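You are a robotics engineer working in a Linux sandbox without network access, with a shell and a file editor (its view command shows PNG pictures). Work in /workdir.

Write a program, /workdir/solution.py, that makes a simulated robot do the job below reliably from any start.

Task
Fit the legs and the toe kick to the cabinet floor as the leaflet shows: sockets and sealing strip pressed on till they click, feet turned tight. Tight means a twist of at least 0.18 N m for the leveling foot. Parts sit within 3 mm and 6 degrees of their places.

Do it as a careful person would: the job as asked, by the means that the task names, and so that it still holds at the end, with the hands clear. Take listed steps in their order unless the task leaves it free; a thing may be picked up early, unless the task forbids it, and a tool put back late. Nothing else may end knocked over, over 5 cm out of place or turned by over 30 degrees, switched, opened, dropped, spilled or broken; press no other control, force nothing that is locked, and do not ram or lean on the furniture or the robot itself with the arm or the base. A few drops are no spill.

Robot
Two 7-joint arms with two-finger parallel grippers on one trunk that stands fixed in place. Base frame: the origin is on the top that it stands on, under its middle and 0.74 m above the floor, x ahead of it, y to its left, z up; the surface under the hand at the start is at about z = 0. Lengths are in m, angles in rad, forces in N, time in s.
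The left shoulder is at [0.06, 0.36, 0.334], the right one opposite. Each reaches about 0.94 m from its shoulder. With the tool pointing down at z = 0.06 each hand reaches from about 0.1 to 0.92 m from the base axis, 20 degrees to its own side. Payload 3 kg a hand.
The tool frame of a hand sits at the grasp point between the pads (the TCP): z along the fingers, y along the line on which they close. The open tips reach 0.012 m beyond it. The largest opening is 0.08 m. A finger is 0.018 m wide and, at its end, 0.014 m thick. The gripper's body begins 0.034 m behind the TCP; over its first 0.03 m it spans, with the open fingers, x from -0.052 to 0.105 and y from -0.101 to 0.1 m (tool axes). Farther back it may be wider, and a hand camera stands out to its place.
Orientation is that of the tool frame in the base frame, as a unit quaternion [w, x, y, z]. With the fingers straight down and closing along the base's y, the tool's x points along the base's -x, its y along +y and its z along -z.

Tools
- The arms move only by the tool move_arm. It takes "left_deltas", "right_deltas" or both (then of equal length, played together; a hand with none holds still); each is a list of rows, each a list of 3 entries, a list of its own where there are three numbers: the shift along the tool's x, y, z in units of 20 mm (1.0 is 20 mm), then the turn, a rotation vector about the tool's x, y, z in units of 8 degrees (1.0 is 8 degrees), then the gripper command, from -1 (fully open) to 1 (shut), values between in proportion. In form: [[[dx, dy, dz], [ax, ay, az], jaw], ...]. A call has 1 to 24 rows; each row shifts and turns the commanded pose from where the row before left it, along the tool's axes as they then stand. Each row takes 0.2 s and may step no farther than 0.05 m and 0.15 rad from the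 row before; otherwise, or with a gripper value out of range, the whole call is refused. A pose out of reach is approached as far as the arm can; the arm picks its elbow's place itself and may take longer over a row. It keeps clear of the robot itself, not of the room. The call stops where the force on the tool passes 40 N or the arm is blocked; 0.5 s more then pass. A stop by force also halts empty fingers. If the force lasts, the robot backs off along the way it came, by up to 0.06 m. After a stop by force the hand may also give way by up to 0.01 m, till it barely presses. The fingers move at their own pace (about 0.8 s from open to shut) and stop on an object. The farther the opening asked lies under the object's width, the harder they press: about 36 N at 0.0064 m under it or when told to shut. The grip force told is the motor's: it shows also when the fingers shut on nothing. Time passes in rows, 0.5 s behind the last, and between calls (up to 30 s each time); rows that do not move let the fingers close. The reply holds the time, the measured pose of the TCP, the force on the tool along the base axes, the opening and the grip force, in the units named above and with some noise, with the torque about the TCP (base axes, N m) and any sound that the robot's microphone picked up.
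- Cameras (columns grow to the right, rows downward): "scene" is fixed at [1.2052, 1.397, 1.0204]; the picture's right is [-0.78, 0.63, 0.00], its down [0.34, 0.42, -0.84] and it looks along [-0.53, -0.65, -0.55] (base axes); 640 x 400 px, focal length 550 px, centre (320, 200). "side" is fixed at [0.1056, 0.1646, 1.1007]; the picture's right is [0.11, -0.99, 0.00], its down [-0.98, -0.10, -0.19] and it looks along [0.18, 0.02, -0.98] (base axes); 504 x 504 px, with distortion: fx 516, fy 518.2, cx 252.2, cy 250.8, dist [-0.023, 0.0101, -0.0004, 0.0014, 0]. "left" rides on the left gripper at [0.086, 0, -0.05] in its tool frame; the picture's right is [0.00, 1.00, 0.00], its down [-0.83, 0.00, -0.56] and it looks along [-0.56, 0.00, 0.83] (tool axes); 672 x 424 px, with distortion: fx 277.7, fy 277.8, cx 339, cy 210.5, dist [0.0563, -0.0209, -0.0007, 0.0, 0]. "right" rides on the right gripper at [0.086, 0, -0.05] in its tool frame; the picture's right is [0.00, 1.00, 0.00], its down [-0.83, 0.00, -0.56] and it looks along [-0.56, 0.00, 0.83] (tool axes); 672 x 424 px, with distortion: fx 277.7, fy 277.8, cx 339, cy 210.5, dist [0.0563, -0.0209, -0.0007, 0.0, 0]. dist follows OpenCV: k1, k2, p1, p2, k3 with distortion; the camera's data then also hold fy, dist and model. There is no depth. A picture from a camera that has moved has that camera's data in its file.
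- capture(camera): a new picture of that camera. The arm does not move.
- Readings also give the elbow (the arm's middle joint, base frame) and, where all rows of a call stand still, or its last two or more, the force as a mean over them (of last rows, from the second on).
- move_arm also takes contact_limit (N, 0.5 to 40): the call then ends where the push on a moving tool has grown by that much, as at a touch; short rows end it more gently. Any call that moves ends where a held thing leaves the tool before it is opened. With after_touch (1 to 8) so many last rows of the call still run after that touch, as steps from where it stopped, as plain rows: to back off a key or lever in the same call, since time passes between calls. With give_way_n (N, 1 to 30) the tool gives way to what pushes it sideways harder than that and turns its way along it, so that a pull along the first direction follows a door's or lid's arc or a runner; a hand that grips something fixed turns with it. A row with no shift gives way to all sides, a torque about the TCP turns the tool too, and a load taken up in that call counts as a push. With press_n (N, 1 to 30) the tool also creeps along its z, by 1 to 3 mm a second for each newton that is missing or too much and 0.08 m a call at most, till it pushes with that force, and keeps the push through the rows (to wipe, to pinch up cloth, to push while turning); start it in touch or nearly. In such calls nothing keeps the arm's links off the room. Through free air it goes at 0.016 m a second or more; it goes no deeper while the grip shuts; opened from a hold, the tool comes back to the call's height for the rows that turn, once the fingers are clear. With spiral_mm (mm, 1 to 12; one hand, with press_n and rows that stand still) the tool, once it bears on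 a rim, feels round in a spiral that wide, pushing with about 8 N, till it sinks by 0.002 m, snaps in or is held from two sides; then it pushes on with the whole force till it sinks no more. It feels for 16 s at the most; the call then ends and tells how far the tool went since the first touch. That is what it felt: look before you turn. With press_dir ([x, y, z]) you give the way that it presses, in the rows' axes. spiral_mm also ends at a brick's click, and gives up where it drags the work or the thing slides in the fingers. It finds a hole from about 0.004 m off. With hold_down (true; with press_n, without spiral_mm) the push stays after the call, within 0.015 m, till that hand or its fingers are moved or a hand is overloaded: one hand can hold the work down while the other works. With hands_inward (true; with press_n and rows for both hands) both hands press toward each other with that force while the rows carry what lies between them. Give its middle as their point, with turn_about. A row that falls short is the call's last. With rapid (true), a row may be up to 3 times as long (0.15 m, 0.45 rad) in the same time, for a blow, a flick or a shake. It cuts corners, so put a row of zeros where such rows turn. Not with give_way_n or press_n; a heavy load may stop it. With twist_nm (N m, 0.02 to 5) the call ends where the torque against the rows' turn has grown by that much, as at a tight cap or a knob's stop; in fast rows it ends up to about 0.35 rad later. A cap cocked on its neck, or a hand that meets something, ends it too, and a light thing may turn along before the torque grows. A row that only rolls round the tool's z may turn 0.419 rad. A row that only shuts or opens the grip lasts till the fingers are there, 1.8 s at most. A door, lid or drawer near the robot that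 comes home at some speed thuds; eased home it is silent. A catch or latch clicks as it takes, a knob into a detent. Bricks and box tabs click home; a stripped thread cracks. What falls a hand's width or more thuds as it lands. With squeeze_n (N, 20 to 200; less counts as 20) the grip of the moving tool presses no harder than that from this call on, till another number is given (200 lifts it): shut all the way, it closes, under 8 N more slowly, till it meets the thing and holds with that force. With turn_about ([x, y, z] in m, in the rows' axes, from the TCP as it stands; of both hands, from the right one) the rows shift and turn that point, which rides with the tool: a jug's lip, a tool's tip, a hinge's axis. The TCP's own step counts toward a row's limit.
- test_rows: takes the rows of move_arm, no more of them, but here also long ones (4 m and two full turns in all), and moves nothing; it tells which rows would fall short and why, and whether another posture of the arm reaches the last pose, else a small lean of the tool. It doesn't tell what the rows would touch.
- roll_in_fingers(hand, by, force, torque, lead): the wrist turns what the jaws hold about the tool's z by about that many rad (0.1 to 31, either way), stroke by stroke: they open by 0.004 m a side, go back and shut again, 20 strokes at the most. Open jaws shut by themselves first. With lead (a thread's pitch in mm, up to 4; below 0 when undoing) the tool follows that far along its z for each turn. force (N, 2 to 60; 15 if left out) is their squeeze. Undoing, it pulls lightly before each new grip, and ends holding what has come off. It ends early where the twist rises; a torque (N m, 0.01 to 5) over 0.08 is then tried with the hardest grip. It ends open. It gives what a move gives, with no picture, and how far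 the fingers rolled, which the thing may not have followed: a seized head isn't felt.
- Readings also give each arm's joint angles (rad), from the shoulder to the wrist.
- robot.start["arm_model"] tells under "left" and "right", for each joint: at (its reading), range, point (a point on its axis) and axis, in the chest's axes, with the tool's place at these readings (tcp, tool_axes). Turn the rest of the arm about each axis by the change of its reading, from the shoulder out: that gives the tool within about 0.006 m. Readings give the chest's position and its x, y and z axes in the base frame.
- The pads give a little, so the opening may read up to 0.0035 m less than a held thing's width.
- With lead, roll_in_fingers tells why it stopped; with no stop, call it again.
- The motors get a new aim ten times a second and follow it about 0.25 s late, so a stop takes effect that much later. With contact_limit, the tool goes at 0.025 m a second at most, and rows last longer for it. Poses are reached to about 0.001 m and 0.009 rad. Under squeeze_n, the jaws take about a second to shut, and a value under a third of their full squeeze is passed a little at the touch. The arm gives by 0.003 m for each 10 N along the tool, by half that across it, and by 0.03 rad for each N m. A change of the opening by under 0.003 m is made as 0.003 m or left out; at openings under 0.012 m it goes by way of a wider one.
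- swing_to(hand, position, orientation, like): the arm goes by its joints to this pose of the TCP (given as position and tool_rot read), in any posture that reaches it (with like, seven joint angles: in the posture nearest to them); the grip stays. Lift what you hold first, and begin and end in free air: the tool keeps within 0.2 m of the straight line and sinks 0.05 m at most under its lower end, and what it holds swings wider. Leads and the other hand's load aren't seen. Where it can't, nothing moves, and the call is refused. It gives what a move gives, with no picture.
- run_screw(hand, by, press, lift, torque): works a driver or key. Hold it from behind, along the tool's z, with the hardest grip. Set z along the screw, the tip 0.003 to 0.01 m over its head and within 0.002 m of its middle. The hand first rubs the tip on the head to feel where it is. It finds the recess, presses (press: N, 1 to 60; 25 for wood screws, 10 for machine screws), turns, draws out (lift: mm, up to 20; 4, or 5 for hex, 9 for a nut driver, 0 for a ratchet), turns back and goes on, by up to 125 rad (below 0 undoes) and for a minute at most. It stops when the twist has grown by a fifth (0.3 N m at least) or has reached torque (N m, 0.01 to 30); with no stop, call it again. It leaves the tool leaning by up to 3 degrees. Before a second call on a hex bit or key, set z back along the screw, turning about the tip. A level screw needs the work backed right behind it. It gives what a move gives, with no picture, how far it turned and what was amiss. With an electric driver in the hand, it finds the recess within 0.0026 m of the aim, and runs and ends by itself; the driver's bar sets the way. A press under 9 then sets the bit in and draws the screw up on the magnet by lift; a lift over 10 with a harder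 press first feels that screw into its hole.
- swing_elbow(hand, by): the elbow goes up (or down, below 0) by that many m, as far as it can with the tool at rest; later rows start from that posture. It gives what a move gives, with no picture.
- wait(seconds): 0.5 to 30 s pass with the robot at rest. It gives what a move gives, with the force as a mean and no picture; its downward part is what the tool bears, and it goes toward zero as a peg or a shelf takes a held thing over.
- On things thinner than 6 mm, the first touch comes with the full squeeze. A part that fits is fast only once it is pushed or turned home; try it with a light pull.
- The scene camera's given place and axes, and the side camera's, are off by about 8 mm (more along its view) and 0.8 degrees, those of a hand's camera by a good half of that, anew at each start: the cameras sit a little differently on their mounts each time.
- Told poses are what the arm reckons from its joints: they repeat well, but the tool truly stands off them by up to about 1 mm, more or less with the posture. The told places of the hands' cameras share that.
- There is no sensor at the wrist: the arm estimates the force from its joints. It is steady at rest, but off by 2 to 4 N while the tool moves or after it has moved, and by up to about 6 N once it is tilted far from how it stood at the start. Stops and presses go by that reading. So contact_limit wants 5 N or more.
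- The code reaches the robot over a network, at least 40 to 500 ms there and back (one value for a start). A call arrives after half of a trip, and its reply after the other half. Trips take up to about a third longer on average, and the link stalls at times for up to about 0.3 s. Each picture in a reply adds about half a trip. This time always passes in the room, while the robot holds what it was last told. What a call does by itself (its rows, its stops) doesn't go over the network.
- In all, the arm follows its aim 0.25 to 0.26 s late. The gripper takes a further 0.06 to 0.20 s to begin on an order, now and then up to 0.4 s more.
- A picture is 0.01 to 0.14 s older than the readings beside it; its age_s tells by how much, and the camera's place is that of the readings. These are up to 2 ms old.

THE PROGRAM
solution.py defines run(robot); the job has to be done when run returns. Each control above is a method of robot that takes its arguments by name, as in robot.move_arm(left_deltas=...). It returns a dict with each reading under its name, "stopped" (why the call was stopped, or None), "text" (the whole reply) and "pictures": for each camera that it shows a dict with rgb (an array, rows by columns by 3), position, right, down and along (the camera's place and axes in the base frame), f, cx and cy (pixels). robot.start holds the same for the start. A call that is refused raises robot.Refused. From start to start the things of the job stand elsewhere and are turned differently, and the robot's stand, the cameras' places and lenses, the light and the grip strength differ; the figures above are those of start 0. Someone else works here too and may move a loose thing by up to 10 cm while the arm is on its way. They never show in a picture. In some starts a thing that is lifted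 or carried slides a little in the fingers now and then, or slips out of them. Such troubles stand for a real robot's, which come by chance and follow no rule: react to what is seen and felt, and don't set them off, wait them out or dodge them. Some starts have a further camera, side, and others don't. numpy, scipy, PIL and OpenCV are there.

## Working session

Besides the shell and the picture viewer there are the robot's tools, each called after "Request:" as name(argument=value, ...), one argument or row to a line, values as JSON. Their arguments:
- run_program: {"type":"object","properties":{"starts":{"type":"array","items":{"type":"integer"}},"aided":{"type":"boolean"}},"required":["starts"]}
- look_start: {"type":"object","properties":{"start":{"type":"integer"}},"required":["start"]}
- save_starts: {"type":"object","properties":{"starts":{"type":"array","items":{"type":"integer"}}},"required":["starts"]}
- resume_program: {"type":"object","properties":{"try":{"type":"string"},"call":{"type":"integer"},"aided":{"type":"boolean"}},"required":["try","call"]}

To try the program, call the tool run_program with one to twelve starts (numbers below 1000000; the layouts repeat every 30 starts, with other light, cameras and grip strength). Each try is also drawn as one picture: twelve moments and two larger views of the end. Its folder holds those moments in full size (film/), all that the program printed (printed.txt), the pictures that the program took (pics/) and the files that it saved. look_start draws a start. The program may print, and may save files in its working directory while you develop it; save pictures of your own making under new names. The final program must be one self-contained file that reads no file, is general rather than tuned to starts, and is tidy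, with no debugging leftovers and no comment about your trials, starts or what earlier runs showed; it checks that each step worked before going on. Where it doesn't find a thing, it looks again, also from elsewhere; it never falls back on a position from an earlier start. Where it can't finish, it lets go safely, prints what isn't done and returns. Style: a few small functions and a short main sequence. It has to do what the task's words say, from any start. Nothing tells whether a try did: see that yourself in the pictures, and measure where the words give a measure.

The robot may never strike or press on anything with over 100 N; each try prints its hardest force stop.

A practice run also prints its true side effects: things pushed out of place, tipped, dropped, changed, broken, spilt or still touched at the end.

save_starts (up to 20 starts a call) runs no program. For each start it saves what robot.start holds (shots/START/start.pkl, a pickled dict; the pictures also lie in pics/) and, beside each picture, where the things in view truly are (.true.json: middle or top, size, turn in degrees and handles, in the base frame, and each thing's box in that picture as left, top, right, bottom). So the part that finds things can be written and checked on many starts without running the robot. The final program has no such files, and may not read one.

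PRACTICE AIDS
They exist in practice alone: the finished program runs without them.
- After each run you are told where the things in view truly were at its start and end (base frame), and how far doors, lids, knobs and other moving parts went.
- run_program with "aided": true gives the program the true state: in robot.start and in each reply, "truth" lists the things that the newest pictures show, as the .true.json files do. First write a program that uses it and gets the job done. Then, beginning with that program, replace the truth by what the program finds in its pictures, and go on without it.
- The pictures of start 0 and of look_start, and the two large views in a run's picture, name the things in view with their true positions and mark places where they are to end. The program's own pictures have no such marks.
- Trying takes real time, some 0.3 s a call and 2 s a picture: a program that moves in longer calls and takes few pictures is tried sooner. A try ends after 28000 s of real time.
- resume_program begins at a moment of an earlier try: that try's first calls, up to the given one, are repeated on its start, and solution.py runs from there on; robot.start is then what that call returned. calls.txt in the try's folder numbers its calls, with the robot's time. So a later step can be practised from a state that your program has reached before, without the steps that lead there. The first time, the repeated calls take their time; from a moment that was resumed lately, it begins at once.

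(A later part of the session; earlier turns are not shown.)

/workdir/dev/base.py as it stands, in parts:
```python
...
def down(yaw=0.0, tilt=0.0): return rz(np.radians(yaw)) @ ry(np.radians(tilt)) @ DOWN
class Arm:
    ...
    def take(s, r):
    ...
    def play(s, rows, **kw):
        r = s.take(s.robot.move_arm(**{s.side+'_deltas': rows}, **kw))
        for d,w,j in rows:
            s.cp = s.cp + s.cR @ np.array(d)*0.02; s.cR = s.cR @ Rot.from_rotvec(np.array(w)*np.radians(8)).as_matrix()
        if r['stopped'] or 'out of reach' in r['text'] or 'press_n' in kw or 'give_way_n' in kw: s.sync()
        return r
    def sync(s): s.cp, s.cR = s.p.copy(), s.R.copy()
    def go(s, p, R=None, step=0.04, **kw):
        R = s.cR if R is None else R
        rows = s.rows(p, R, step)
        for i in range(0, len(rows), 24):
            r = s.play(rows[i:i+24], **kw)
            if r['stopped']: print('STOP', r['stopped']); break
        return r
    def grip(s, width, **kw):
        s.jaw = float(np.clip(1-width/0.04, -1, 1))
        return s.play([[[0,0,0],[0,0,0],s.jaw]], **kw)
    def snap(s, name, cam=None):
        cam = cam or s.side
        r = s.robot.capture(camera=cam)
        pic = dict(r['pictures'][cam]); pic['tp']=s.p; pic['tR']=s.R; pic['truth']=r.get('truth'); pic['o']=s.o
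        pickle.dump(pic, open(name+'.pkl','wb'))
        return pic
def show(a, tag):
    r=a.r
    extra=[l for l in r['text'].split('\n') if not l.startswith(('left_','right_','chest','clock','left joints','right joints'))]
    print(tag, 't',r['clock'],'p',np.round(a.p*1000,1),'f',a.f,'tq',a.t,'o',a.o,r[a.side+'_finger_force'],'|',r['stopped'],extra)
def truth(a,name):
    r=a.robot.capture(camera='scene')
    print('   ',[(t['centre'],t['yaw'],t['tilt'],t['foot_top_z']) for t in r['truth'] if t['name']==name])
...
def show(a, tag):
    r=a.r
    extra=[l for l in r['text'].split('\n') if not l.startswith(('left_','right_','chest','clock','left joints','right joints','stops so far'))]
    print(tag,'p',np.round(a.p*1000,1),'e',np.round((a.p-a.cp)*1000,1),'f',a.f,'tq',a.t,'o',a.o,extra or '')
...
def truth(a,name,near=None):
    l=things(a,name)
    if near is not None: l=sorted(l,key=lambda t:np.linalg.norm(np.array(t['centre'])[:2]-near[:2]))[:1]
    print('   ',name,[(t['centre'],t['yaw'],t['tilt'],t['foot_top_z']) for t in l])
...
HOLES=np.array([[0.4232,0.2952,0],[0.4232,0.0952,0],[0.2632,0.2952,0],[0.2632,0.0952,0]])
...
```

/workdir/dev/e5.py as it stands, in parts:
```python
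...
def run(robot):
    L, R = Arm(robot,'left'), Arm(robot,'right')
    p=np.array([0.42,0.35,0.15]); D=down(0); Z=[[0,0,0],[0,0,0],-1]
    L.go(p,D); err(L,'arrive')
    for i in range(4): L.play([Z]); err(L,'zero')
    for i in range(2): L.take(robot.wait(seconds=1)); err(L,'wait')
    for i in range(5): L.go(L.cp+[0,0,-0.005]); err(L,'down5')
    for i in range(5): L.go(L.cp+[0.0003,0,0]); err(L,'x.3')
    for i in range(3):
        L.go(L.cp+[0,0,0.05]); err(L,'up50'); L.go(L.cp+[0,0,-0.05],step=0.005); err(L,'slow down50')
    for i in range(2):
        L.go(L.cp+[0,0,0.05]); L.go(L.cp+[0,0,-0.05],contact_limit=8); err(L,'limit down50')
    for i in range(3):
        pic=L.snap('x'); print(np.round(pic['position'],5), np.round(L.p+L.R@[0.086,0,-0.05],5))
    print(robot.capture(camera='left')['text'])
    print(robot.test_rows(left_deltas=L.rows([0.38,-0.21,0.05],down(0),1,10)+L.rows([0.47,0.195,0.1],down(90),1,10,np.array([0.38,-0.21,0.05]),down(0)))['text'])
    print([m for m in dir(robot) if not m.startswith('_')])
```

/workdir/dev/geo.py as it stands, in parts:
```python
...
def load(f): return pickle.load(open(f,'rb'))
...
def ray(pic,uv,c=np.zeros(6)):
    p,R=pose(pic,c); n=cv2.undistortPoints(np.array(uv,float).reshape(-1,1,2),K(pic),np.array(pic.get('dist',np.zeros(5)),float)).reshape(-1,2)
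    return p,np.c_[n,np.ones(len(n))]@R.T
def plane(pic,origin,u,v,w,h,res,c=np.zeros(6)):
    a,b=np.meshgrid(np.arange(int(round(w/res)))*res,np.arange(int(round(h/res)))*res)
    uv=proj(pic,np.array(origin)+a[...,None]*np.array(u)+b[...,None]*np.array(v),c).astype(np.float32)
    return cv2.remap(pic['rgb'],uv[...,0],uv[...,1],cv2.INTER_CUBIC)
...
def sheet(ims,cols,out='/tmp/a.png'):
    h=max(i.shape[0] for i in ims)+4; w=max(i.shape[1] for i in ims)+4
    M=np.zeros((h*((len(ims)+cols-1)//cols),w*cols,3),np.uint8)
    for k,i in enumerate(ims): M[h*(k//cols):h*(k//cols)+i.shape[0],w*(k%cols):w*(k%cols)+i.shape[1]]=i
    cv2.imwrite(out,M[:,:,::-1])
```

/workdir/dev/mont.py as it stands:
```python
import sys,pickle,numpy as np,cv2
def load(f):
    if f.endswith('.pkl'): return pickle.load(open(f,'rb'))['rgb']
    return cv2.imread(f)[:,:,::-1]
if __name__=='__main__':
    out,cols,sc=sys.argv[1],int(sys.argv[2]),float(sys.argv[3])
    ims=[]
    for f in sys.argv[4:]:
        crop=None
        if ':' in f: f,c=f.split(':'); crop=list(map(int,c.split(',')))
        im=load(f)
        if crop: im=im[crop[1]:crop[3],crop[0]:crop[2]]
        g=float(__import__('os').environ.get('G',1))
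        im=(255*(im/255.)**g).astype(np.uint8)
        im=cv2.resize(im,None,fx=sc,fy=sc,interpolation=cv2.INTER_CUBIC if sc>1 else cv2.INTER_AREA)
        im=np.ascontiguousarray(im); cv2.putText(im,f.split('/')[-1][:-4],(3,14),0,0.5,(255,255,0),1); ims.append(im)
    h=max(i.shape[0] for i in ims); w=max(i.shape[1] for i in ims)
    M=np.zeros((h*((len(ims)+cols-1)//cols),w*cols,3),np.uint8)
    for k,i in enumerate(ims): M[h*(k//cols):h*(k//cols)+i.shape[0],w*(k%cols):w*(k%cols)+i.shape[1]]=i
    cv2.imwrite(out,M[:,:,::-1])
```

View /tmp/a.png

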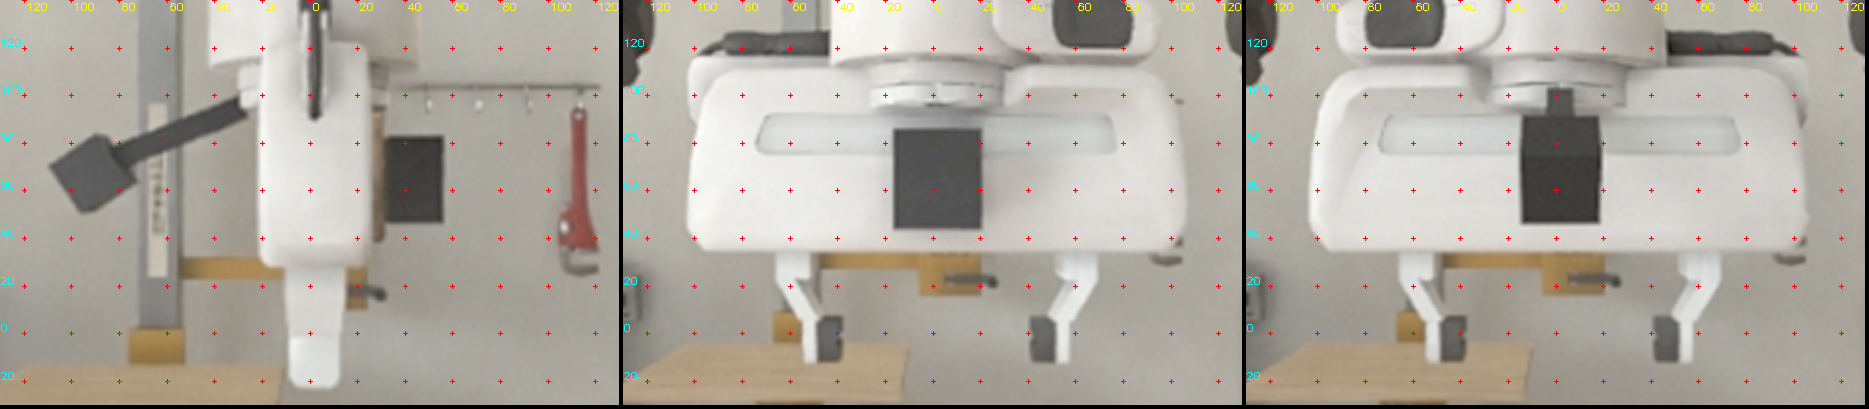

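```bash
cd /workdir/dev; cat > t7.py <<'E'
from geo import *
cal=load('cal0.pkl'); L,R=cal['left'],cal['right']; A='../runs/003_start0/'
def on(pic,uv,c,z):
    p,d=ray(pic,[uv],c); return np.round((p+d[0]*(z-p[2])/d[0][2])*1000,1)
def tri(*obs):
    M=np.zeros((3,3));b=np.zeros(3)
    for pic,uv,c in obs:
        p,d=ray(pic,[uv],c); d=d[0]/np.linalg.norm(d[0]); Q=np.eye(3)-np.outer(d,d); M+=Q;b+=Q@p
    return np.round(np.linalg.solve(M,b)*1000,1)
s=load('../shots/0/start.pkl')['pictures']
l1=load(A+'l_leaf1.pkl')
print('leaf corners',tri((l1,(54.3,63.6),L),(s['right'],(164,87),R)),tri((l1,(565.7,102.9),L),(s['right'],(522,116),R)))
print('row line',tri((l1,(35,182),L),(s['right'],(142,157),R)), 'row2',tri((l1,(307,315),L),(s['right'],(342,253),R)))
t=load(A+'l_top.pkl')
print('rack',[on(t,np.array(u)/1.4,L,0.015) for u in ((306,98),(503,100),(501,446),(306,446))],'table edge',on(t,(621/1.4,200),L,0))
f=load(A+'l_floor.pkl')
print('floor',[on(f,(np.array(u)-[941,0])/1.4,L,0.018) for u in ((1202,87),(1609,89),(1600,447),(1240,446))])
ims=[]
for i in range(20):
    s=load(f'../shots/{i}/start.pkl')['pictures']['right']
    ims.append(plane(s,[0.40,-0.1,0.0],[0,1,0],[1,0,0],0.5,0.3,0.0014))
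sheet(ims,5)
E
python3 t7.py
```

```text
leaf corners [539.4 -94.8  10. ] [573.1 321.2   3.2]
row line [587.2 -92.7  90.6] row2 [645.8 102.2 164.8]
rack [array([225.4, 426.3,  15. ]), array([225.8, 576.1,  15. ]), array([491.4, 575. ,  15. ]), array([490.8, 425.2,  15. ])] table edge [362.7 672.8   0. ]
floor [array([218.8,  44.1,  18. ]), array([220.1, 348.8,  18. ]), array([489.3, 343.9,  18. ]), array([489.1,  70.9,  18. ])]
```

View /tmp/a.png

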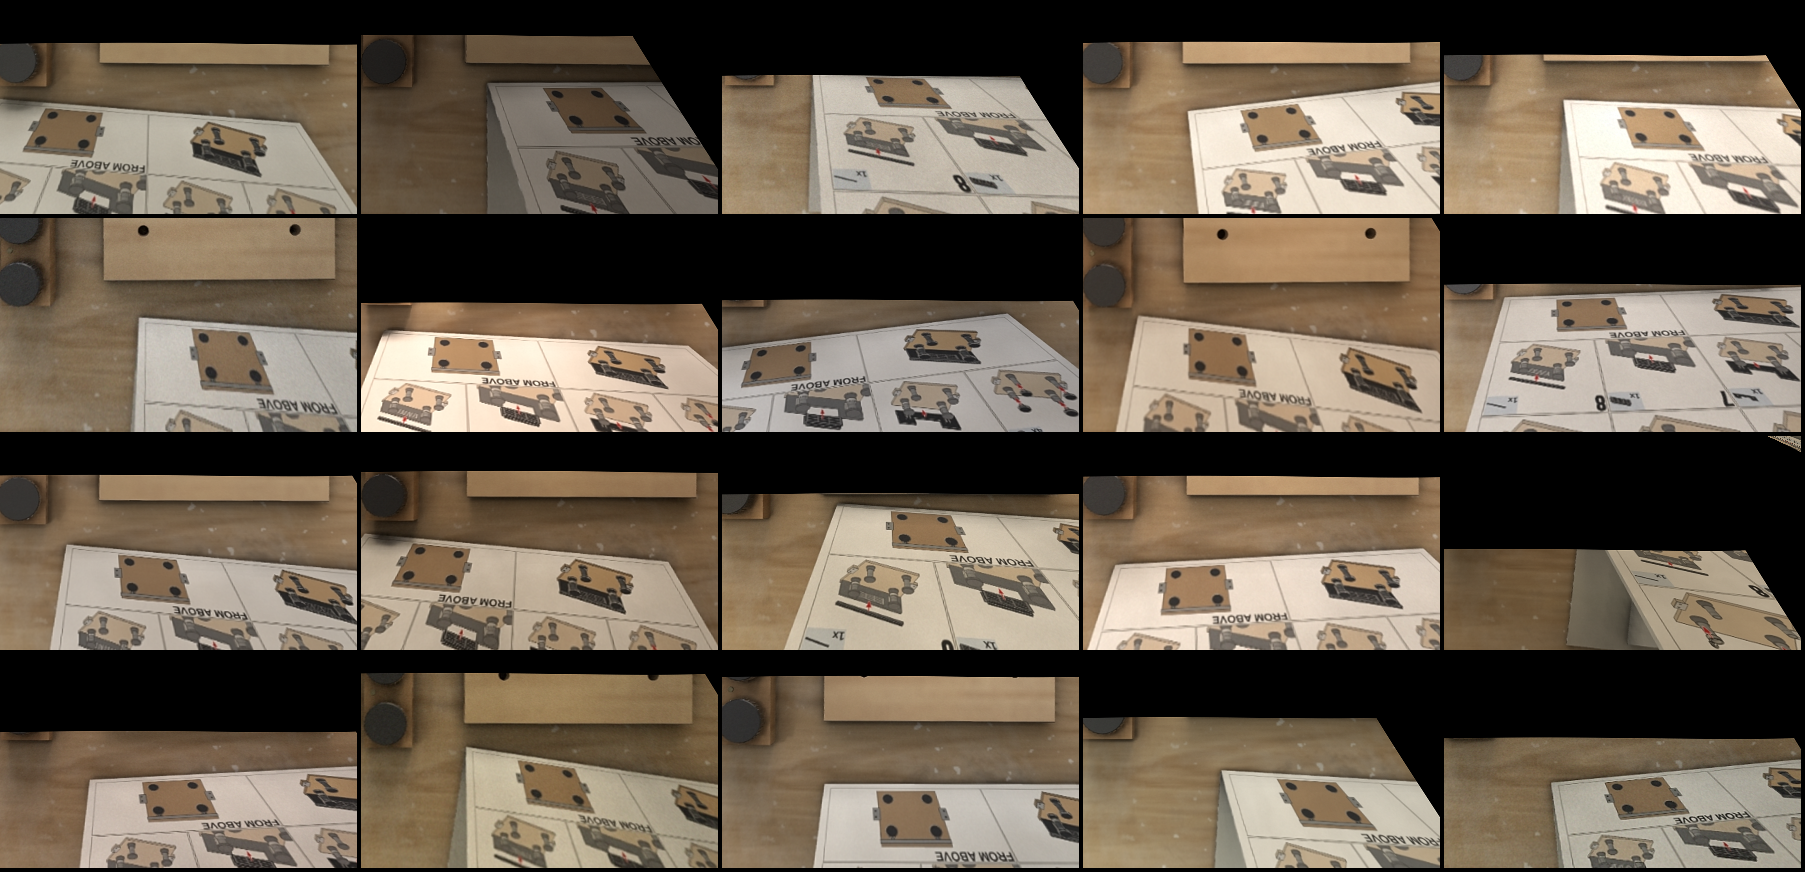

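```bash
cd /workdir/dev && cat >> base.py <<'E'
def travel(a,p,R,h=0.17):
    a.go([*a.cp[:2],max(h,a.cp[2])]); a.go([p[0],p[1],h],R); a.go(p,R)
    a.play([[[0,0,0],[0,0,0],a.jaw]])
    if np.linalg.norm(a.p-p)>0.0012:
        print('   resync',np.round((a.p-p)*1000,1)); a.sync(); a.go(p,R)
E
cat > e6.py <<'E'
def run(robot):
    L, R = Arm(robot,'left'), Arm(robot,'right')
    R.go([0.35,-0.55,0.35], down(0))
    L.grip(0.052)
    for i,h in enumerate(HOLES):
        D=down(60,30)
        p=np.array([0.455-0.065*i,0.46,0.039])
        travel(L,p+0.04*Zv,D,0.125); L.snap('sock_pick%d'%i); L.go(p,step=0.01,contact_limit=8); show(L,'at'); L.grip(0); L.go(p+0.02*Zv,step=0.005)
        D=down(0,30)
        travel(L,h+0.075*Zv,D,0.125); L.snap('sock_over%d'%i)
        L.go(h+0.056*Zv); L.go(h+0.049*Zv,step=0.003); show(L,'s49')
        L.go(h+0.036*Zv,step=0.003); show(L,'s36')
        L.grip(0.052); L.go(h+0.1*Zv)
    truth(L,'leg socket')
    for i,h in enumerate(HOLES):
        D=down(0,30)
        p=np.array([0.455-0.065*i,0.54,0.060])
        travel(L,p+0.05*Zv,D,0.14); L.snap('tube_pick%d'%i); L.go(p); L.grip(0); L.go(p+0.03*Zv,step=0.005)
        travel(L,h+0.135*Zv,D); L.snap('tube_over%d'%i)
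        L.go(h+0.110*Zv)
        for z in (98,80):
            L.go(h+z/1000*Zv,step=0.003); show(L,'t%d'%z)
        L.grip(0.052); L.go(h+0.15*Zv)
    truth(L,'leg tube'); L.snap('tubes')
E
cat base.py e6.py > ../solution.py
```

```text
(no output)
```

Request:
run_program(
  starts=[0],
  aided=true,
)

```text
start 0: the program ran to its end; ended at 223 s after 151 calls; force stops 2, the hardest at 40 N; side effects: none; picture: runs/011_start0/film.png
truly, at the start (base frame, m): leg tube middle [0.26, 0.54, 0.038], turned 0.0 degrees; leg tube middle [0.325, 0.54, 0.038], turned 0.0 degrees; leg tube middle [0.39, 0.54, 0.038], turned 0.0 degrees; leg tube middle [0.455, 0.54, 0.038], turned 0.0 degrees; toe kick clip middle [0.313, 0.615, 0.012], turned -90.0 degrees; toe kick clip middle [0.437, 0.611, 0.012], turned -78.0 degrees; toe kick middle [0.38, -0.146, 0.046], turned -180.0 degrees; vent grille middle [0.597, 0.553, 0.025], turned 0.0 degrees; leg socket middle [0.26, 0.46, 0.023], turned 0.0 degrees; leveling foot middle [0.255, -0.06, 0.022], turned 0.0 degrees; leg socket middle [0.325, 0.46, 0.023], turned 0.0 degrees; leveling foot middle [0.332, -0.06, 0.022], turned 0.0 degrees; leg socket middle [0.39, 0.46, 0.023], turned 0.0 degrees; leveling foot middle [0.409, -0.06, 0.022], turned 0.0 degrees; leg socket middle [0.455, 0.46, 0.023], turned 0.0 degrees; leveling foot middle [0.486, -0.06, 0.022], turned 0.0 degrees
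truly, at the end (base frame, m): leg tube middle [0.263, 0.095, 0.061], turned 0.0 degrees; leg tube middle [0.263, 0.295, 0.061], turned 0.0 degrees; leg tube middle [0.423, 0.095, 0.061], turned 0.0 degrees; leg tube middle [0.423, 0.295, 0.061], turned 0.0 degrees; toe kick clip middle [0.313, 0.615, 0.012], turned -90.0 degrees; toe kick clip middle [0.437, 0.611, 0.012], turned -78.0 degrees; toe kick middle [0.38, -0.146, 0.046], turned -180.0 degrees; vent grille middle [0.597, 0.553, 0.025], turned 0.0 degrees; leg socket middle [0.263, 0.095, 0.026], turned -60.0 degrees; leveling foot middle [0.255, -0.06, 0.022], turned 0.0 degrees; leg socket middle [0.263, 0.295, 0.026], turned -59.0 degrees; leveling foot middle [0.332, -0.06, 0.022], turned 0.0 degrees; leg socket middle [0.423, 0.095, 0.026], turned -59.0 degrees; leveling foot middle [0.409, -0.06, 0.022], turned 0.0 degrees; leg socket middle [0.423, 0.295, 0.026], turned -59.0 degrees; leveling foot middle [0.486, -0.06, 0.022], turned 0.0 degrees
0.0382 
STOP stopped in row 5 (left hand): the force on the tool changed by as much as was asked; the commanded pose now lies on the row's line, as far along as the tool got
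at p [324.6 459.6  52.3] e [0. 0. 0.] f [ 0.  -0.1  3.8] tq [0.18 0.12 0.07] o 0.0521 ["stopped in row 5 (left hand): the force on the tool changed by as much as was asked; the commanded pose now lies on the row's line, as far along as the tool got"]
s49 p [266.  295.3  56.4] e [2.8 0.1 7.4] f [-1.5 -1.1 27.6] tq [-0.1   0.11  0.16] o 0.0378 
STOP stopped in row 3 (left hand): the force on the tool passed its limit at 40 N (the readings are from after the stop); the commanded pose is now the measured one
s36 p [263.6 294.9  51.9] e [0. 0. 0.] f [-0.8  0.4  2.6] tq [-0.05  0.03  0.09] o 0.0378 ['heard: snap', 'stopped in row 3 (left hand): the force on the tool passed its limit at 40 N (the readings are from after the stop); the commanded pose is now the measured one']
at p [260.3 460.1  39. ] e [0.3 0.1 0. ] f [1.3 2.4 1.5] tq [-0.19  0.13  0.09] o 0.0519 
s49 p [263.5  95.4  50.4] e [0.3 0.2 1.4] f [-2.8  1.3  6.2] tq [-0.39  0.18  0.18] o 0.0382 
s36 p [263.4  94.7  41.8] e [ 0.2 -0.5  5.8] f [-7.2  3.1 27. ] tq [-0.35  0.15  0.35] o 0.0382 ['heard: snap']
    leg socket [([0.263, 0.095, 0.026], -60.0, 0, [0.006, 0.045]), ([0.263, 0.295, 0.026], -59.0, 0, [0.006, 0.045]), ([0.423, 0.095, 0.026], -59.0, 0, [0.006, 0.045]), ([0.423, 0.295, 0.028], -60.0, 1, [0.008, 0.048])]
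t98 p [423.4 294.8  97.7] e [ 0.2 -0.4 -0.3] f [1.1 3.1 2. ] tq [-0.33  0.12  0.17] o 0.0276 
t80 p [424.  294.9  82.9] e [ 0.8 -0.3  2.9] f [-2.6  2.6 15.9] tq [-0.26  0.25  0.18] o 0.0276 
t98 p [423.7  94.7  97.3] e [ 0.5 -0.5 -0.7] f [-0.2  2.   1.1] tq [-0.14  0.13  0.26] o 0.0276 
t80 p [423.8  94.4  82.2] e [ 0.6 -0.8  2.2] f [-3.   5.4 11.1] tq [-0.25  0.17  0.25] o 0.0276 
t98 p [264. 295.  97.] e [ 0.8 -0.2 -1. ] f [-0.2  1.2  1.5] tq [-0.18  0.1   0.24] o 0.0274 
t80 p [264.3 294.8  82.5] e [ 1.1 -0.4  2.5] f [-1.5  2.3 14.1] tq [-0.26  0.36  0.18] o 0.0274 
   resync [ 1.1  0.3 -0.9]
   resync [-0.9 -0.3 -0.9]
t98 p [262.9  94.9  98.1] e [-0.3 -0.3  0.1] f [1.7 0.4 0.5] tq [-0.05  0.24 -0.01] o 0.0276 
t80 p [263.1  94.5  82.6] e [-0.1 -0.7  2.6] f [-1.3  1.7 11.7] tq [-0.11  0.12  0.16] o 0.0276 
    leg tube [([0.263, 0.095, 0.061], 0.0, 0, [0.023, 0.098]), ([0.263, 0.295, 0.061], 0.0, 0, [0.023, 0.098]), ([0.423, 0.095, 0.061], 0.0, 0, [0.023, 0.098]), ([0.423, 0.295, 0.061], 0.0, 0, [0.023, 0.098])]
```

```bash
cd /workdir/runs/011_start0; head -8 printed.txt | cut -c1-200; tail -2 calls.txt
```

```text
STOP stopped in row 5 (left hand): the force on the tool changed by as much as was asked; the commanded pose now lies on the row's line, as far along as the tool got
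at p [455.5 460.   51.9] e [0. 0. 0.] f [0.1 1.2 1.4] tq [-0.03  0.25  0.12] o 0.0521 ["stopped in row 5 (left hand): the force on the tool changed by as much as was asked; the commanded pose now lies
s49 p [423.6 295.   54.7] e [ 0.4 -0.2  5.7] f [-5.   0.6 21.3] tq [-0.33  0.28  0.12] o 0.0378 ['heard: snap']
STOP stopped in row 5 (left hand): the force on the tool passed its limit at 40 N (the readings are from after the stop); the commanded pose is now the measured one
s36 p [425.1 294.8  49.6] e [0. 0. 0.] f [ 0.7  2.4 -0.1] tq [-0.32 -0.09  0.08] o 0.038 ['stopped in row 5 (left hand): the force on the tool passed its limit at 40 N (the readings are from after the
STOP stopped in row 4 (left hand): the force on the tool changed by as much as was asked; the commanded pose now lies on the row's line, as far along as the tool got
at p [390.3 460.3  52.1] e [0. 0. 0.] f [1.6 2.  2.4] tq [-0.13  0.29  0.08] o 0.0521 ["stopped in row 4 (left hand): the force on the tool changed by as much as was asked; the commanded pose now lies
s49 p [423.5  95.   54.9] e [ 0.3 -0.2  5.9] f [-3.1  3.7 17.3] tq [-0.21  0.21  0.18] o 0.0378 ['heard: snap']
150 221.8 s capture
151 222.4 s capture
```

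```bash
cd /workdir/dev && cat > e8.py <<'E'
def run(robot):
    L, R = Arm(robot,'left'), Arm(robot,'right')
    L.grip(0.068)
    for i,(c,yaw) in enumerate((([0.437,0.611,0.021],12),([0.313,0.615,0.021],0))):
        h=HOLES[i]; c=np.array(c); t=(0,30)[i]
        D=down(yaw-90 if i==0 else yaw+90,t)
        travel(L,c+0.06*Zv,D,0.17); L.snap('clip_pick%d'%i); L.go(c,step=0.01,contact_limit=8); show(L,'at'); L.grip(0); show(L,'grip'); L.go(c+0.02*Zv,step=0.005)
        D=down(-90 if i==0 else 90,t); h=h+[0.0095,0,0]
        travel(L,h+0.145*Zv,D,0.17); L.snap('clip_over%d'%i); truth(L,'toe kick clip',h); print(L.r['left_joint angles'])
        for z in (122,114,106,95,85,75,70,67,65):
            L.go(h+z/1000*Zv,step=0.003); show(L,'c%d'%z)
        truth(L,'toe kick clip',h); L.snap('clip_in%d'%i)
        L.grip(0.068); L.go(h+0.15*Zv); truth(L,'toe kick clip',h)
    L.go([0.4,0.2,0.2],down(0,30)); L.snap('clips')
    L.go([0.4,0.55,0.25],down(0))
E
cat base.py e8.py > ../solution.py
```

```text
(no output)
```

Request:
resume_program(
  try="011_start0",
  call=151,
  aided=true,
)

```text
start 0: the program ran to its end; ended at 319 s after 62 calls; force stops 2, the hardest at 40 N; side effects: none; picture: runs/012_start0/film.png
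truly, at the start (base frame, m): leg tube middle [0.26, 0.54, 0.038], turned 0.0 degrees; leg tube middle [0.325, 0.54, 0.038], turned 0.0 degrees; leg tube middle [0.39, 0.54, 0.038], turned 0.0 degrees; leg tube middle [0.455, 0.54, 0.038], turned 0.0 degrees; toe kick clip middle [0.313, 0.615, 0.012], turned -90.0 degrees; toe kick clip middle [0.437, 0.611, 0.012], turned -78.0 degrees; toe kick middle [0.38, -0.146, 0.046], turned -180.0 degrees; vent grille middle [0.597, 0.553, 0.025], turned 0.0 degrees; leg socket middle [0.26, 0.46, 0.023], turned 0.0 degrees; leveling foot middle [0.255, -0.06, 0.022], turned 0.0 degrees; leg socket middle [0.325, 0.46, 0.023], turned 0.0 degrees; leveling foot middle [0.332, -0.06, 0.022], turned 0.0 degrees; leg socket middle [0.39, 0.46, 0.023], turned 0.0 degrees; leveling foot middle [0.409, -0.06, 0.022], turned 0.0 degrees; leg socket middle [0.455, 0.46, 0.023], turned 0.0 degrees; leveling foot middle [0.486, -0.06, 0.022], turned 0.0 degrees
truly, at the end (base frame, m): leg tube middle [0.263, 0.095, 0.061], turned 0.0 degrees; leg tube middle [0.263, 0.295, 0.061], turned 0.0 degrees; leg tube middle [0.423, 0.095, 0.061], turned 0.0 degrees; leg tube middle [0.423, 0.295, 0.061], turned 0.0 degrees; toe kick clip middle [0.433, 0.095, 0.057], turned -91.0 degrees; toe kick clip middle [0.432, 0.296, 0.057], turned -90.0 degrees; toe kick middle [0.38, -0.146, 0.046], turned -180.0 degrees; vent grille middle [0.597, 0.553, 0.025], turned 0.0 degrees; leg socket middle [0.263, 0.095, 0.026], turned -60.0 degrees; leveling foot middle [0.255, -0.06, 0.022], turned 0.0 degrees; leg socket middle [0.263, 0.295, 0.026], turned -59.0 degrees; leveling foot middle [0.332, -0.06, 0.022], turned 0.0 degrees; leg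 socket middle [0.423, 0.095, 0.026], turned -59.0 degrees; leveling foot middle [0.409, -0.06, 0.022], turned 0.0 degrees; leg socket middle [0.423, 0.295, 0.026], turned -59.0 degrees; leveling foot middle [0.486, -0.06, 0.022], turned 0.0 degrees
  0.7  1.8] tq [-0.13  0.03  0.04] o 0.0549 
    toe kick clip [([0.432, 0.296, 0.134], -90.0, 0, [0.123, 0.146])]
[-0.202, -0.129, 0.398, 2.796, 0.11, 0.468, -1.477]
c122 p [432.2 295.2 120.9] e [-0.5  0.  -1.1] f [1.3 1.5 1.8] tq [-0.18  0.31  0.  ] o 0.0549 
c114 p [432.3 295.3 113.3] e [-0.4  0.1 -0.7] f [ 1.1 -0.1  2.8] tq [0.   0.29 0.1 ] o 0.0549 
c106 p [432.4 295.4 104.9] e [-0.3  0.2 -1.1] f [1.  1.  1.9] tq [-0.13  0.2   0.1 ] o 0.0549 
c95 p [432.5 295.2  93.9] e [-0.2  0.  -1.1] f [0.6 0.7 1.5] tq [-0.12  0.16  0.02] o 0.0549 
c85 p [432.6 295.5  84.1] e [-0.1  0.3 -0.9] f [-0.3 -0.2  1.4] tq [0.03 0.07 0.01] o 0.0549 
c75 p [432.2 295.6  73.8] e [-0.5  0.4 -1.2] f [-0.4 -0.6  1.8] tq [0.07 0.04 0.11] o 0.0549 
c70 p [432.4 295.6  68.4] e [-0.3  0.4 -1.6] f [-0.4  0.1  1.9] tq [-0.03  0.11  0.07] o 0.0549 
c67 p [432.6 295.6  66.6] e [-0.1  0.4 -0.4] f [-0.5  0.3  2.5] tq [-0.09  0.06  0.09] o 0.0549 
c65 p [432.7 295.6  66.6] e [-0.   0.4  1.6] f [-3.6  0.8 12.1] tq [-0.07  0.12  0.09] o 0.0549 
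    toe kick clip [([0.433, 0.296, 0.056], -90.0, 0, [0.045, 0.068])]
    toe kick clip [([0.432, 0.296, 0.057], -90.0, 0, [0.045, 0.068])]
at p [313.3 615.9  20.4] e [ 0.3  0.9 -0.6] f [ 1.3 -0.2 -0.3] tq [-0.07  0.22  0.01] o 0.068 
grip p [313.2 615.8  20.4] e [ 0.2  0.8 -0.6] f [ 1.3 -0.1 -0.4] tq [-0.07  0.22 -0.01] o 0.0551 
   resync [ 0.1 -0.5 -1.7]
    toe kick clip [([0.433, 0.094, 0.136], -91.0, 0, [0.124, 0.148])]
[-0.119, 0.079, 0.705, 2.594, 1.14, 0.429, 1.098]
c122 p [433.   94.6 122.2] e [ 0.3 -0.6  0.2] f [1.9 1.3 1. ] tq [-0.16  0.27  0.  ] o 0.0551 
c114 p [432.5  94.8 114.4] e [-0.2 -0.4  0.4] f [0.6 0.9 0.8] tq [-0.12  0.25  0.05] o 0.0551 
c106 p [432.6  94.9 106. ] e [-0.1 -0.3  0. ] f [-0.4  3.2  1.4] tq [-0.25  0.12  0.05] o 0.0551 
c95 p [432.7  94.7  94.1] e [-0.  -0.5 -0.9] f [ 0.1 -0.5  0.7] tq [-0.06  0.14  0.12] o 0.0551 
c85 p [433.4  94.3  85.1] e [ 0.7 -0.9  0.1] f [0.5 0.1 1.7] tq [0.   0.24 0.15] o 0.0551 
c75 p [433.3  94.4  74.9] e [ 0.6 -0.8 -0.1] f [1.8 1.1 1.9] tq [-0.05  0.31  0.01] o 0.0551 
c70 p [432.8  94.6  69.9] e [ 0.1 -0.6 -0.1] f [0.  2.  0.9] tq [-0.2   0.12  0.09] o 0.0551 
c67 p [432.7  94.4  66.7] e [-0.  -0.8 -0.3] f [0.7 1.1 1.6] tq [-0.07  0.17  0.15] o 0.0551 
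c65 p [433.1  94.7  66.4] e [ 0.4 -0.5  1.4] f [-0.4  2.2  6.1] tq [-0.04  0.15  0.2 ] o 0.0551 
    toe kick clip [([0.433, 0.095, 0.057], -91.0, 0, [0.046, 0.069])]
    toe kick clip [([0.433, 0.095, 0.057], -91.0, 0, [0.045, 0.068])]
```

```bash
cd /workdir/dev && tail -1 ../runs/012_start0/calls.txt && cat > e9.py <<'E'
def cam_at(a, c, yaw, tilt):
    R = down(yaw, tilt)
    return a.go(np.array(c) - R @ np.array([0.086,0,-0.05]), R)
def run(robot):
    L, R = Arm(robot,'left'), Arm(robot,'right')
    R.grip(0.064); off=np.array([0.0003,0.0012,0])
    h=HOLES[1]+off
    p=np.array([0.409,-0.06,0.038])+off; D=down(-90)
    R.go([0.4,-0.2,0.25],D)
    travel(R,p+0.06*Zv,D); R.snap('foot_pick'); R.go(p,step=0.01,contact_limit=8); show(R,'at'); R.grip(0); show(R,'grip'); R.go(p+0.03*Zv,step=0.005)
    D=down(0)
    travel(R,h+0.15*Zv,D); R.snap('foot_over'); truth(R,'leveling foot',h); print(R.r['right_joint angles'])
    L.go([0.42,0.45,0.25],down(-90)); cam_at(L,[0.423,0.25,0.19],-90,-35); L.snap('foot_side')
    for z in (134,130,126,122,118,115,112):
        R.go(h+z/1000*Zv,step=0.003); show(R,'f%d'%z)
        if R.f[2]>8: break
    truth(R,'leveling foot',h); L.snap('foot_side2')
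    for k in range(4):
        r=R.take(robot.roll_in_fingers(hand='right',by=4.0,force=15,torque=0.25,lead=2.0)); R.sync(); show(R,'roll'); truth(R,'leveling foot',h)
    L.snap('foot_side3')
E
cat base.py e9.py > ../solution.py
```

```text
213 318.9 s move_arm
```

Request:
resume_program(
  try="012_start0",
  call=213,
  aided=true,
)

```text
start 0: the program ran to its end; ended at 384 s after 31 calls; force stops 1, the hardest at 48 N; side effects: none; picture: runs/013_start0/film.png
truly, at the start (base frame, m): leg tube middle [0.26, 0.54, 0.038], turned 0.0 degrees; leg tube middle [0.325, 0.54, 0.038], turned 0.0 degrees; leg tube middle [0.39, 0.54, 0.038], turned 0.0 degrees; leg tube middle [0.455, 0.54, 0.038], turned 0.0 degrees; toe kick clip middle [0.313, 0.615, 0.012], turned -90.0 degrees; toe kick clip middle [0.437, 0.611, 0.012], turned -78.0 degrees; toe kick middle [0.38, -0.146, 0.046], turned -180.0 degrees; vent grille middle [0.597, 0.553, 0.025], turned 0.0 degrees; leg socket middle [0.26, 0.46, 0.023], turned 0.0 degrees; leveling foot middle [0.255, -0.06, 0.022], turned 0.0 degrees; leg socket middle [0.325, 0.46, 0.023], turned 0.0 degrees; leveling foot middle [0.332, -0.06, 0.022], turned 0.0 degrees; leg socket middle [0.39, 0.46, 0.023], turned 0.0 degrees; leveling foot middle [0.409, -0.06, 0.022], turned 0.0 degrees; leg socket middle [0.455, 0.46, 0.023], turned 0.0 degrees; leveling foot middle [0.486, -0.06, 0.022], turned 0.0 degrees
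truly, at the end (base frame, m): leg tube middle [0.263, 0.095, 0.061], turned 0.0 degrees; leg tube middle [0.263, 0.295, 0.061], turned 0.0 degrees; leg tube middle [0.423, 0.095, 0.061], turned -1.0 degrees; leg tube middle [0.423, 0.295, 0.061], turned 0.0 degrees; toe kick clip middle [0.432, 0.095, 0.057], turned -91.0 degrees; toe kick clip middle [0.432, 0.296, 0.057], turned -90.0 degrees; toe kick middle [0.38, -0.146, 0.046], turned -180.0 degrees; vent grille middle [0.597, 0.553, 0.025], turned 0.0 degrees; leg socket middle [0.263, 0.095, 0.026], turned -60.0 degrees; leveling foot middle [0.255, -0.06, 0.022], turned 0.0 degrees; leg socket middle [0.263, 0.295, 0.026], turned -59.0 degrees; leveling foot middle [0.332, -0.06, 0.022], turned 0.0 degrees; leg socket middle [0.423, 0.095, 0.026], turned -60.0 degrees; leveling foot middle [0.521, 0.032, 0.019], turned -106.0 degrees; leg socket middle [0.423, 0.295, 0.026], turned -59.0 degrees; leveling foot middle [0.486, -0.059, 0.022], turned -1.0 degrees
at p [409.  -58.9  36.9] e [-0.3 -0.1 -1.1] f [-0.9 -1.4  1.9] tq [ 0.08 -0.15 -0.18] o 0.064 
grip p [409.1 -58.8  37. ] e [-0.2  0.  -1. ] f [-1.  -1.5  1.9] tq [ 0.09 -0.18 -0.17] o 0.0528 
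    leveling foot [([0.423, 0.096, 0.134], 90.0, 0, [0.115, 0.153])]
[-1.47, -0.504, 2.346, 2.075, 0.517, 0.768, 0.557]
STOP stopped in row 8 (right hand): the force on the tool passed its limit at 48 N (the readings are from after the stop) (hand on the other arm); the commanded pose is now the measured one
f134 p [429.5  80.6 131.4] e [  6.  -15.8  -2.6] f [-3.7 -3.8 18.4] tq [-0.12  0.04  0.13] o 0.0528 
    leveling foot [([0.43, 0.081, 0.116], 89.0, 4, [0.095, 0.137])]
roll p [430.1  81.  127.9] e [0. 0. 0.] f [-1.6 -0.2  1.5] tq [-0.01 -0.12  0.02] o 0.0 ['fingers rolled: 0.192', 'strokes: 1', 'stopped: the grip shut on nothing']
    leveling foot [([0.521, 0.032, 0.019], -106.0, 180, [0.0, 0.037])]
roll p [430.1  81.  127.9] e [0. 0. 0.] f [-1.6 -0.3  1.6] tq [-0.01 -0.15  0.02] o 0.0 ['fingers rolled: 0.0', 'strokes: 0', 'stopped: the jaws are shut, and hold nothing']
    leveling foot [([0.521, 0.032, 0.019], -106.0, 180, [0.0, 0.037])]
roll p [430.1  81.  127.9] e [0. 0. 0.] f [-1.7 -0.3  1.6] tq [-0.01 -0.14  0.03] o 0.0 ['fingers rolled: 0.0', 'strokes: 0', 'stopped: the jaws are shut, and hold nothing']
    leveling foot [([0.521, 0.032, 0.019], -106.0, 180, [0.0, 0.037])]
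roll p [430.1  81.  127.9] e [0. 0. 0.] f [-1.7 -0.3  1.7] tq [-0.03 -0.13  0.05] o 0.0 ['fingers rolled: 0.0', 'strokes: 0', 'stopped: the jaws are shut, and hold nothing']
    leveling foot [([0.521, 0.032, 0.019], -106.0, 180, [0.0, 0.037])]
```

```bash
cd /workdir/runs/013_start0; cat printed.txt | cut -c1-420 | head -20; tail -9 calls.txt; G=0.6 python3 ../../dev/mont.py /tmp/a.png 4 1.1 foot_over.pkl:130,100,550,424 foot_side.pkl:130,50,550,374 foot_side2.pkl:130,50,550,374 foot_side3.pkl:130,50,550,374
```

```text
at p [409.  -58.9  36.9] e [-0.3 -0.1 -1.1] f [-0.9 -1.4  1.9] tq [ 0.08 -0.15 -0.18] o 0.064 
grip p [409.1 -58.8  37. ] e [-0.2  0.  -1. ] f [-1.  -1.5  1.9] tq [ 0.09 -0.18 -0.17] o 0.0528 
    leveling foot [([0.423, 0.096, 0.134], 90.0, 0, [0.115, 0.153])]
[-1.47, -0.504, 2.346, 2.075, 0.517, 0.768, 0.557]
STOP stopped in row 8 (right hand): the force on the tool passed its limit at 48 N (the readings are from after the stop) (hand on the other arm); the commanded pose is now the measured one
f134 p [429.5  80.6 131.4] e [  6.  -15.8  -2.6] f [-3.7 -3.8 18.4] tq [-0.12  0.04  0.13] o 0.0528 
    leveling foot [([0.43, 0.081, 0.116], 89.0, 4, [0.095, 0.137])]
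roll p [430.1  81.  127.9] e [0. 0. 0.] f [-1.6 -0.2  1.5] tq [-0.01 -0.12  0.02] o 0.0 ['fingers rolled: 0.192', 'strokes: 1', 'stopped: the grip shut on nothing']
    leveling foot [([0.521, 0.032, 0.019], -106.0, 180, [0.0, 0.037])]
roll p [430.1  81.  127.9] e [0. 0. 0.] f [-1.6 -0.3  1.6] tq [-0.01 -0.15  0.02] o 0.0 ['fingers rolled: 0.0', 'strokes: 0', 'stopped: the jaws are shut, and hold nothing']
    leveling foot [([0.521, 0.032, 0.019], -106.0, 180, [0.0, 0.037])]
roll p [430.1  81.  127.9] e [0. 0. 0.] f [-1.7 -0.3  1.6] tq [-0.01 -0.14  0.03] o 0.0 ['fingers rolled: 0.0', 'strokes: 0', 'stopped: the jaws are shut, and hold nothing']
    leveling foot [([0.521, 0.032, 0.019], -106.0, 180, [0.0, 0.037])]
roll p [430.1  81.  127.9] e [0. 0. 0.] f [-1.7 -0.3  1.7] tq [-0.03 -0.13  0.05] o 0.0 ['fingers rolled: 0.0', 'strokes: 0', 'stopped: the jaws are shut, and hold nothing']
    leveling foot [([0.521, 0.032, 0.019], -106.0, 180, [0.0, 0.037])]
236 374.8 s roll_in_fingers
237 375.1 s capture
238 377.6 s roll_in_fingers
239 377.9 s capture
240 380.4 s roll_in_fingers
241 380.8 s capture
242 383.3 s roll_in_fingers
243 383.6 s capture
244 384.1 s capture
```

View /tmp/a.png

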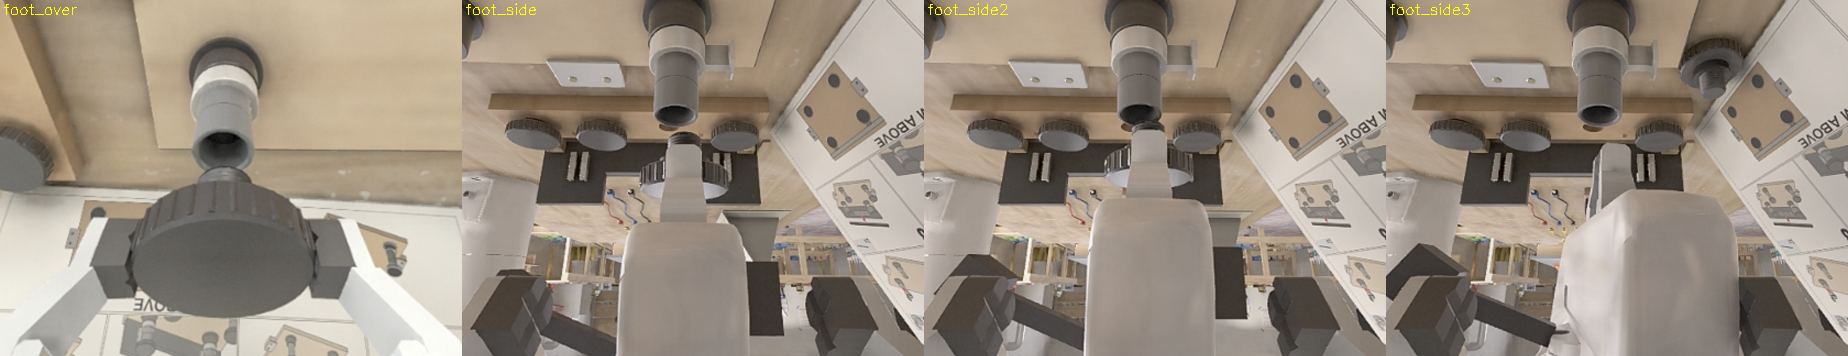

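```bash
cd /workdir/dev && python3 - <<'E'
s=open('e9.py').read()
s=s.replace("""    L.go([0.42,0.45,0.25],down(-90)); cam_at(L,[0.423,0.25,0.19],-90,-35); L.snap('foot_side')
""","""    L.go([0.42,0.50,0.25],down(-90)); cam_at(L,[0.343,0.42,0.17],-80,-30); L.snap('foot_side')
""").replace("L.snap('foot_side2')","").replace("range(4)","range(3)")
open('e9.py','w').write(s)
E
cat base.py e9.py > ../solution.py
```

```text
(no output)
```

Request:
resume_program(
  try="012_start0",
  call=213,
  aided=true,
)

```text
start 0: the program ran to its end; ended at 430 s after 32 calls; force stops 0; side effects: none; picture: runs/014_start0/film.png
truly, at the start (base frame, m): leg tube middle [0.26, 0.54, 0.038], turned 0.0 degrees; leg tube middle [0.325, 0.54, 0.038], turned 0.0 degrees; leg tube middle [0.39, 0.54, 0.038], turned 0.0 degrees; leg tube middle [0.455, 0.54, 0.038], turned 0.0 degrees; toe kick clip middle [0.313, 0.615, 0.012], turned -90.0 degrees; toe kick clip middle [0.437, 0.611, 0.012], turned -78.0 degrees; toe kick middle [0.38, -0.146, 0.046], turned -180.0 degrees; vent grille middle [0.597, 0.553, 0.025], turned 0.0 degrees; leg socket middle [0.26, 0.46, 0.023], turned 0.0 degrees; leveling foot middle [0.255, -0.06, 0.022], turned 0.0 degrees; leg socket middle [0.325, 0.46, 0.023], turned 0.0 degrees; leveling foot middle [0.332, -0.06, 0.022], turned 0.0 degrees; leg socket middle [0.39, 0.46, 0.023], turned 0.0 degrees; leveling foot middle [0.409, -0.06, 0.022], turned 0.0 degrees; leg socket middle [0.455, 0.46, 0.023], turned 0.0 degrees; leveling foot middle [0.486, -0.06, 0.022], turned 0.0 degrees
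truly, at the end (base frame, m): leg tube middle [0.263, 0.095, 0.061], turned 0.0 degrees; leg tube middle [0.263, 0.295, 0.061], turned 0.0 degrees; leg tube middle [0.423, 0.095, 0.061], turned 88.0 degrees; leg tube middle [0.423, 0.295, 0.061], turned 0.0 degrees; toe kick clip middle [0.433, 0.095, 0.057], turned -90.0 degrees; toe kick clip middle [0.432, 0.296, 0.057], turned -90.0 degrees; toe kick middle [0.38, -0.146, 0.046], turned -180.0 degrees; vent grille middle [0.597, 0.553, 0.025], turned 0.0 degrees; leg socket middle [0.263, 0.095, 0.026], turned -60.0 degrees; leveling foot middle [0.255, -0.06, 0.022], turned 0.0 degrees; leg socket middle [0.263, 0.295, 0.026], turned -59.0 degrees; leveling foot middle [0.332, -0.06, 0.022], turned 0.0 degrees; leg socket middle [0.423, 0.095, 0.026], turned -60.0 degrees; leveling foot middle [0.423, 0.095, 0.111], turned 122.0 degrees; leg socket middle [0.423, 0.295, 0.026], turned -59.0 degrees; leveling foot middle [0.486, -0.06, 0.022], turned 0.0 degrees
at p [409.1 -58.8  37.8] e [-0.2  0.  -0.2] f [-0.9 -0.4  2.2] tq [-0.07 -0.2  -0.12] o 0.064 
grip p [409.  -59.   37.5] e [-0.3 -0.2 -0.5] f [-0.8 -0.4  2.3] tq [-0.06 -0.18 -0.11] o 0.0528 
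   resync [-0.8 -0.8 -0.7]
    leveling foot [([0.424, 0.096, 0.134], 90.0, 0, [0.116, 0.153])]
[-1.47, -0.504, 2.344, 2.072, 0.518, 0.771, 0.546]
f134 p [424.4  96.7 134.3] e [0.9 0.3 0.3] f [-2.4 -0.2 -0.8] tq [-0.01 -0.08  0.2 ] o 0.0528 
f130 p [424.   96.6 129.9] e [ 0.5  0.2 -0.1] f [-2.5 -0.7  0.2] tq [ 0.16 -0.14  0.13] o 0.0528 
f126 p [423.6  96.5 127.6] e [0.1 0.1 1.6] f [-0.9 -0.8  4.3] tq [-0.2   0.17  0.13] o 0.0528 
f122 p [423.9  96.6 127.4] e [0.4 0.2 5.4] f [-1.9 -2.2 12.9] tq [-0.32  0.25  0.12] o 0.0528 
    leveling foot [([0.424, 0.096, 0.111], 90.0, 1, [0.092, 0.13])]
roll p [424.6  95.2 126.7] e [0. 0. 0.] f [-0.4 -0.2  0. ] tq [-0.12  0.18 -0.07] o 0.0673 ['fingers rolled: 3.997', 'strokes: 2']
    leveling foot [([0.423, 0.095, 0.111], -139.0, 0, [0.092, 0.13])]
roll p [423.7  95.4 126.8] e [0. 0. 0.] f [-0.7  0.4  0.1] tq [-0.24 -0.07  0.  ] o 0.0682 ['fingers rolled: 3.997', 'strokes: 3']
    leveling foot [([0.423, 0.095, 0.111], -8.0, 0, [0.092, 0.13])]
roll p [423.6  95.7 126. ] e [0. 0. 0.] f [0.4 2.1 0.5] tq [-0.11  0.14  0.03] o 0.0671 ['fingers rolled: 3.997', 'strokes: 3']
    leveling foot [([0.423, 0.095, 0.111], 122.0, 0, [0.092, 0.13])]
```

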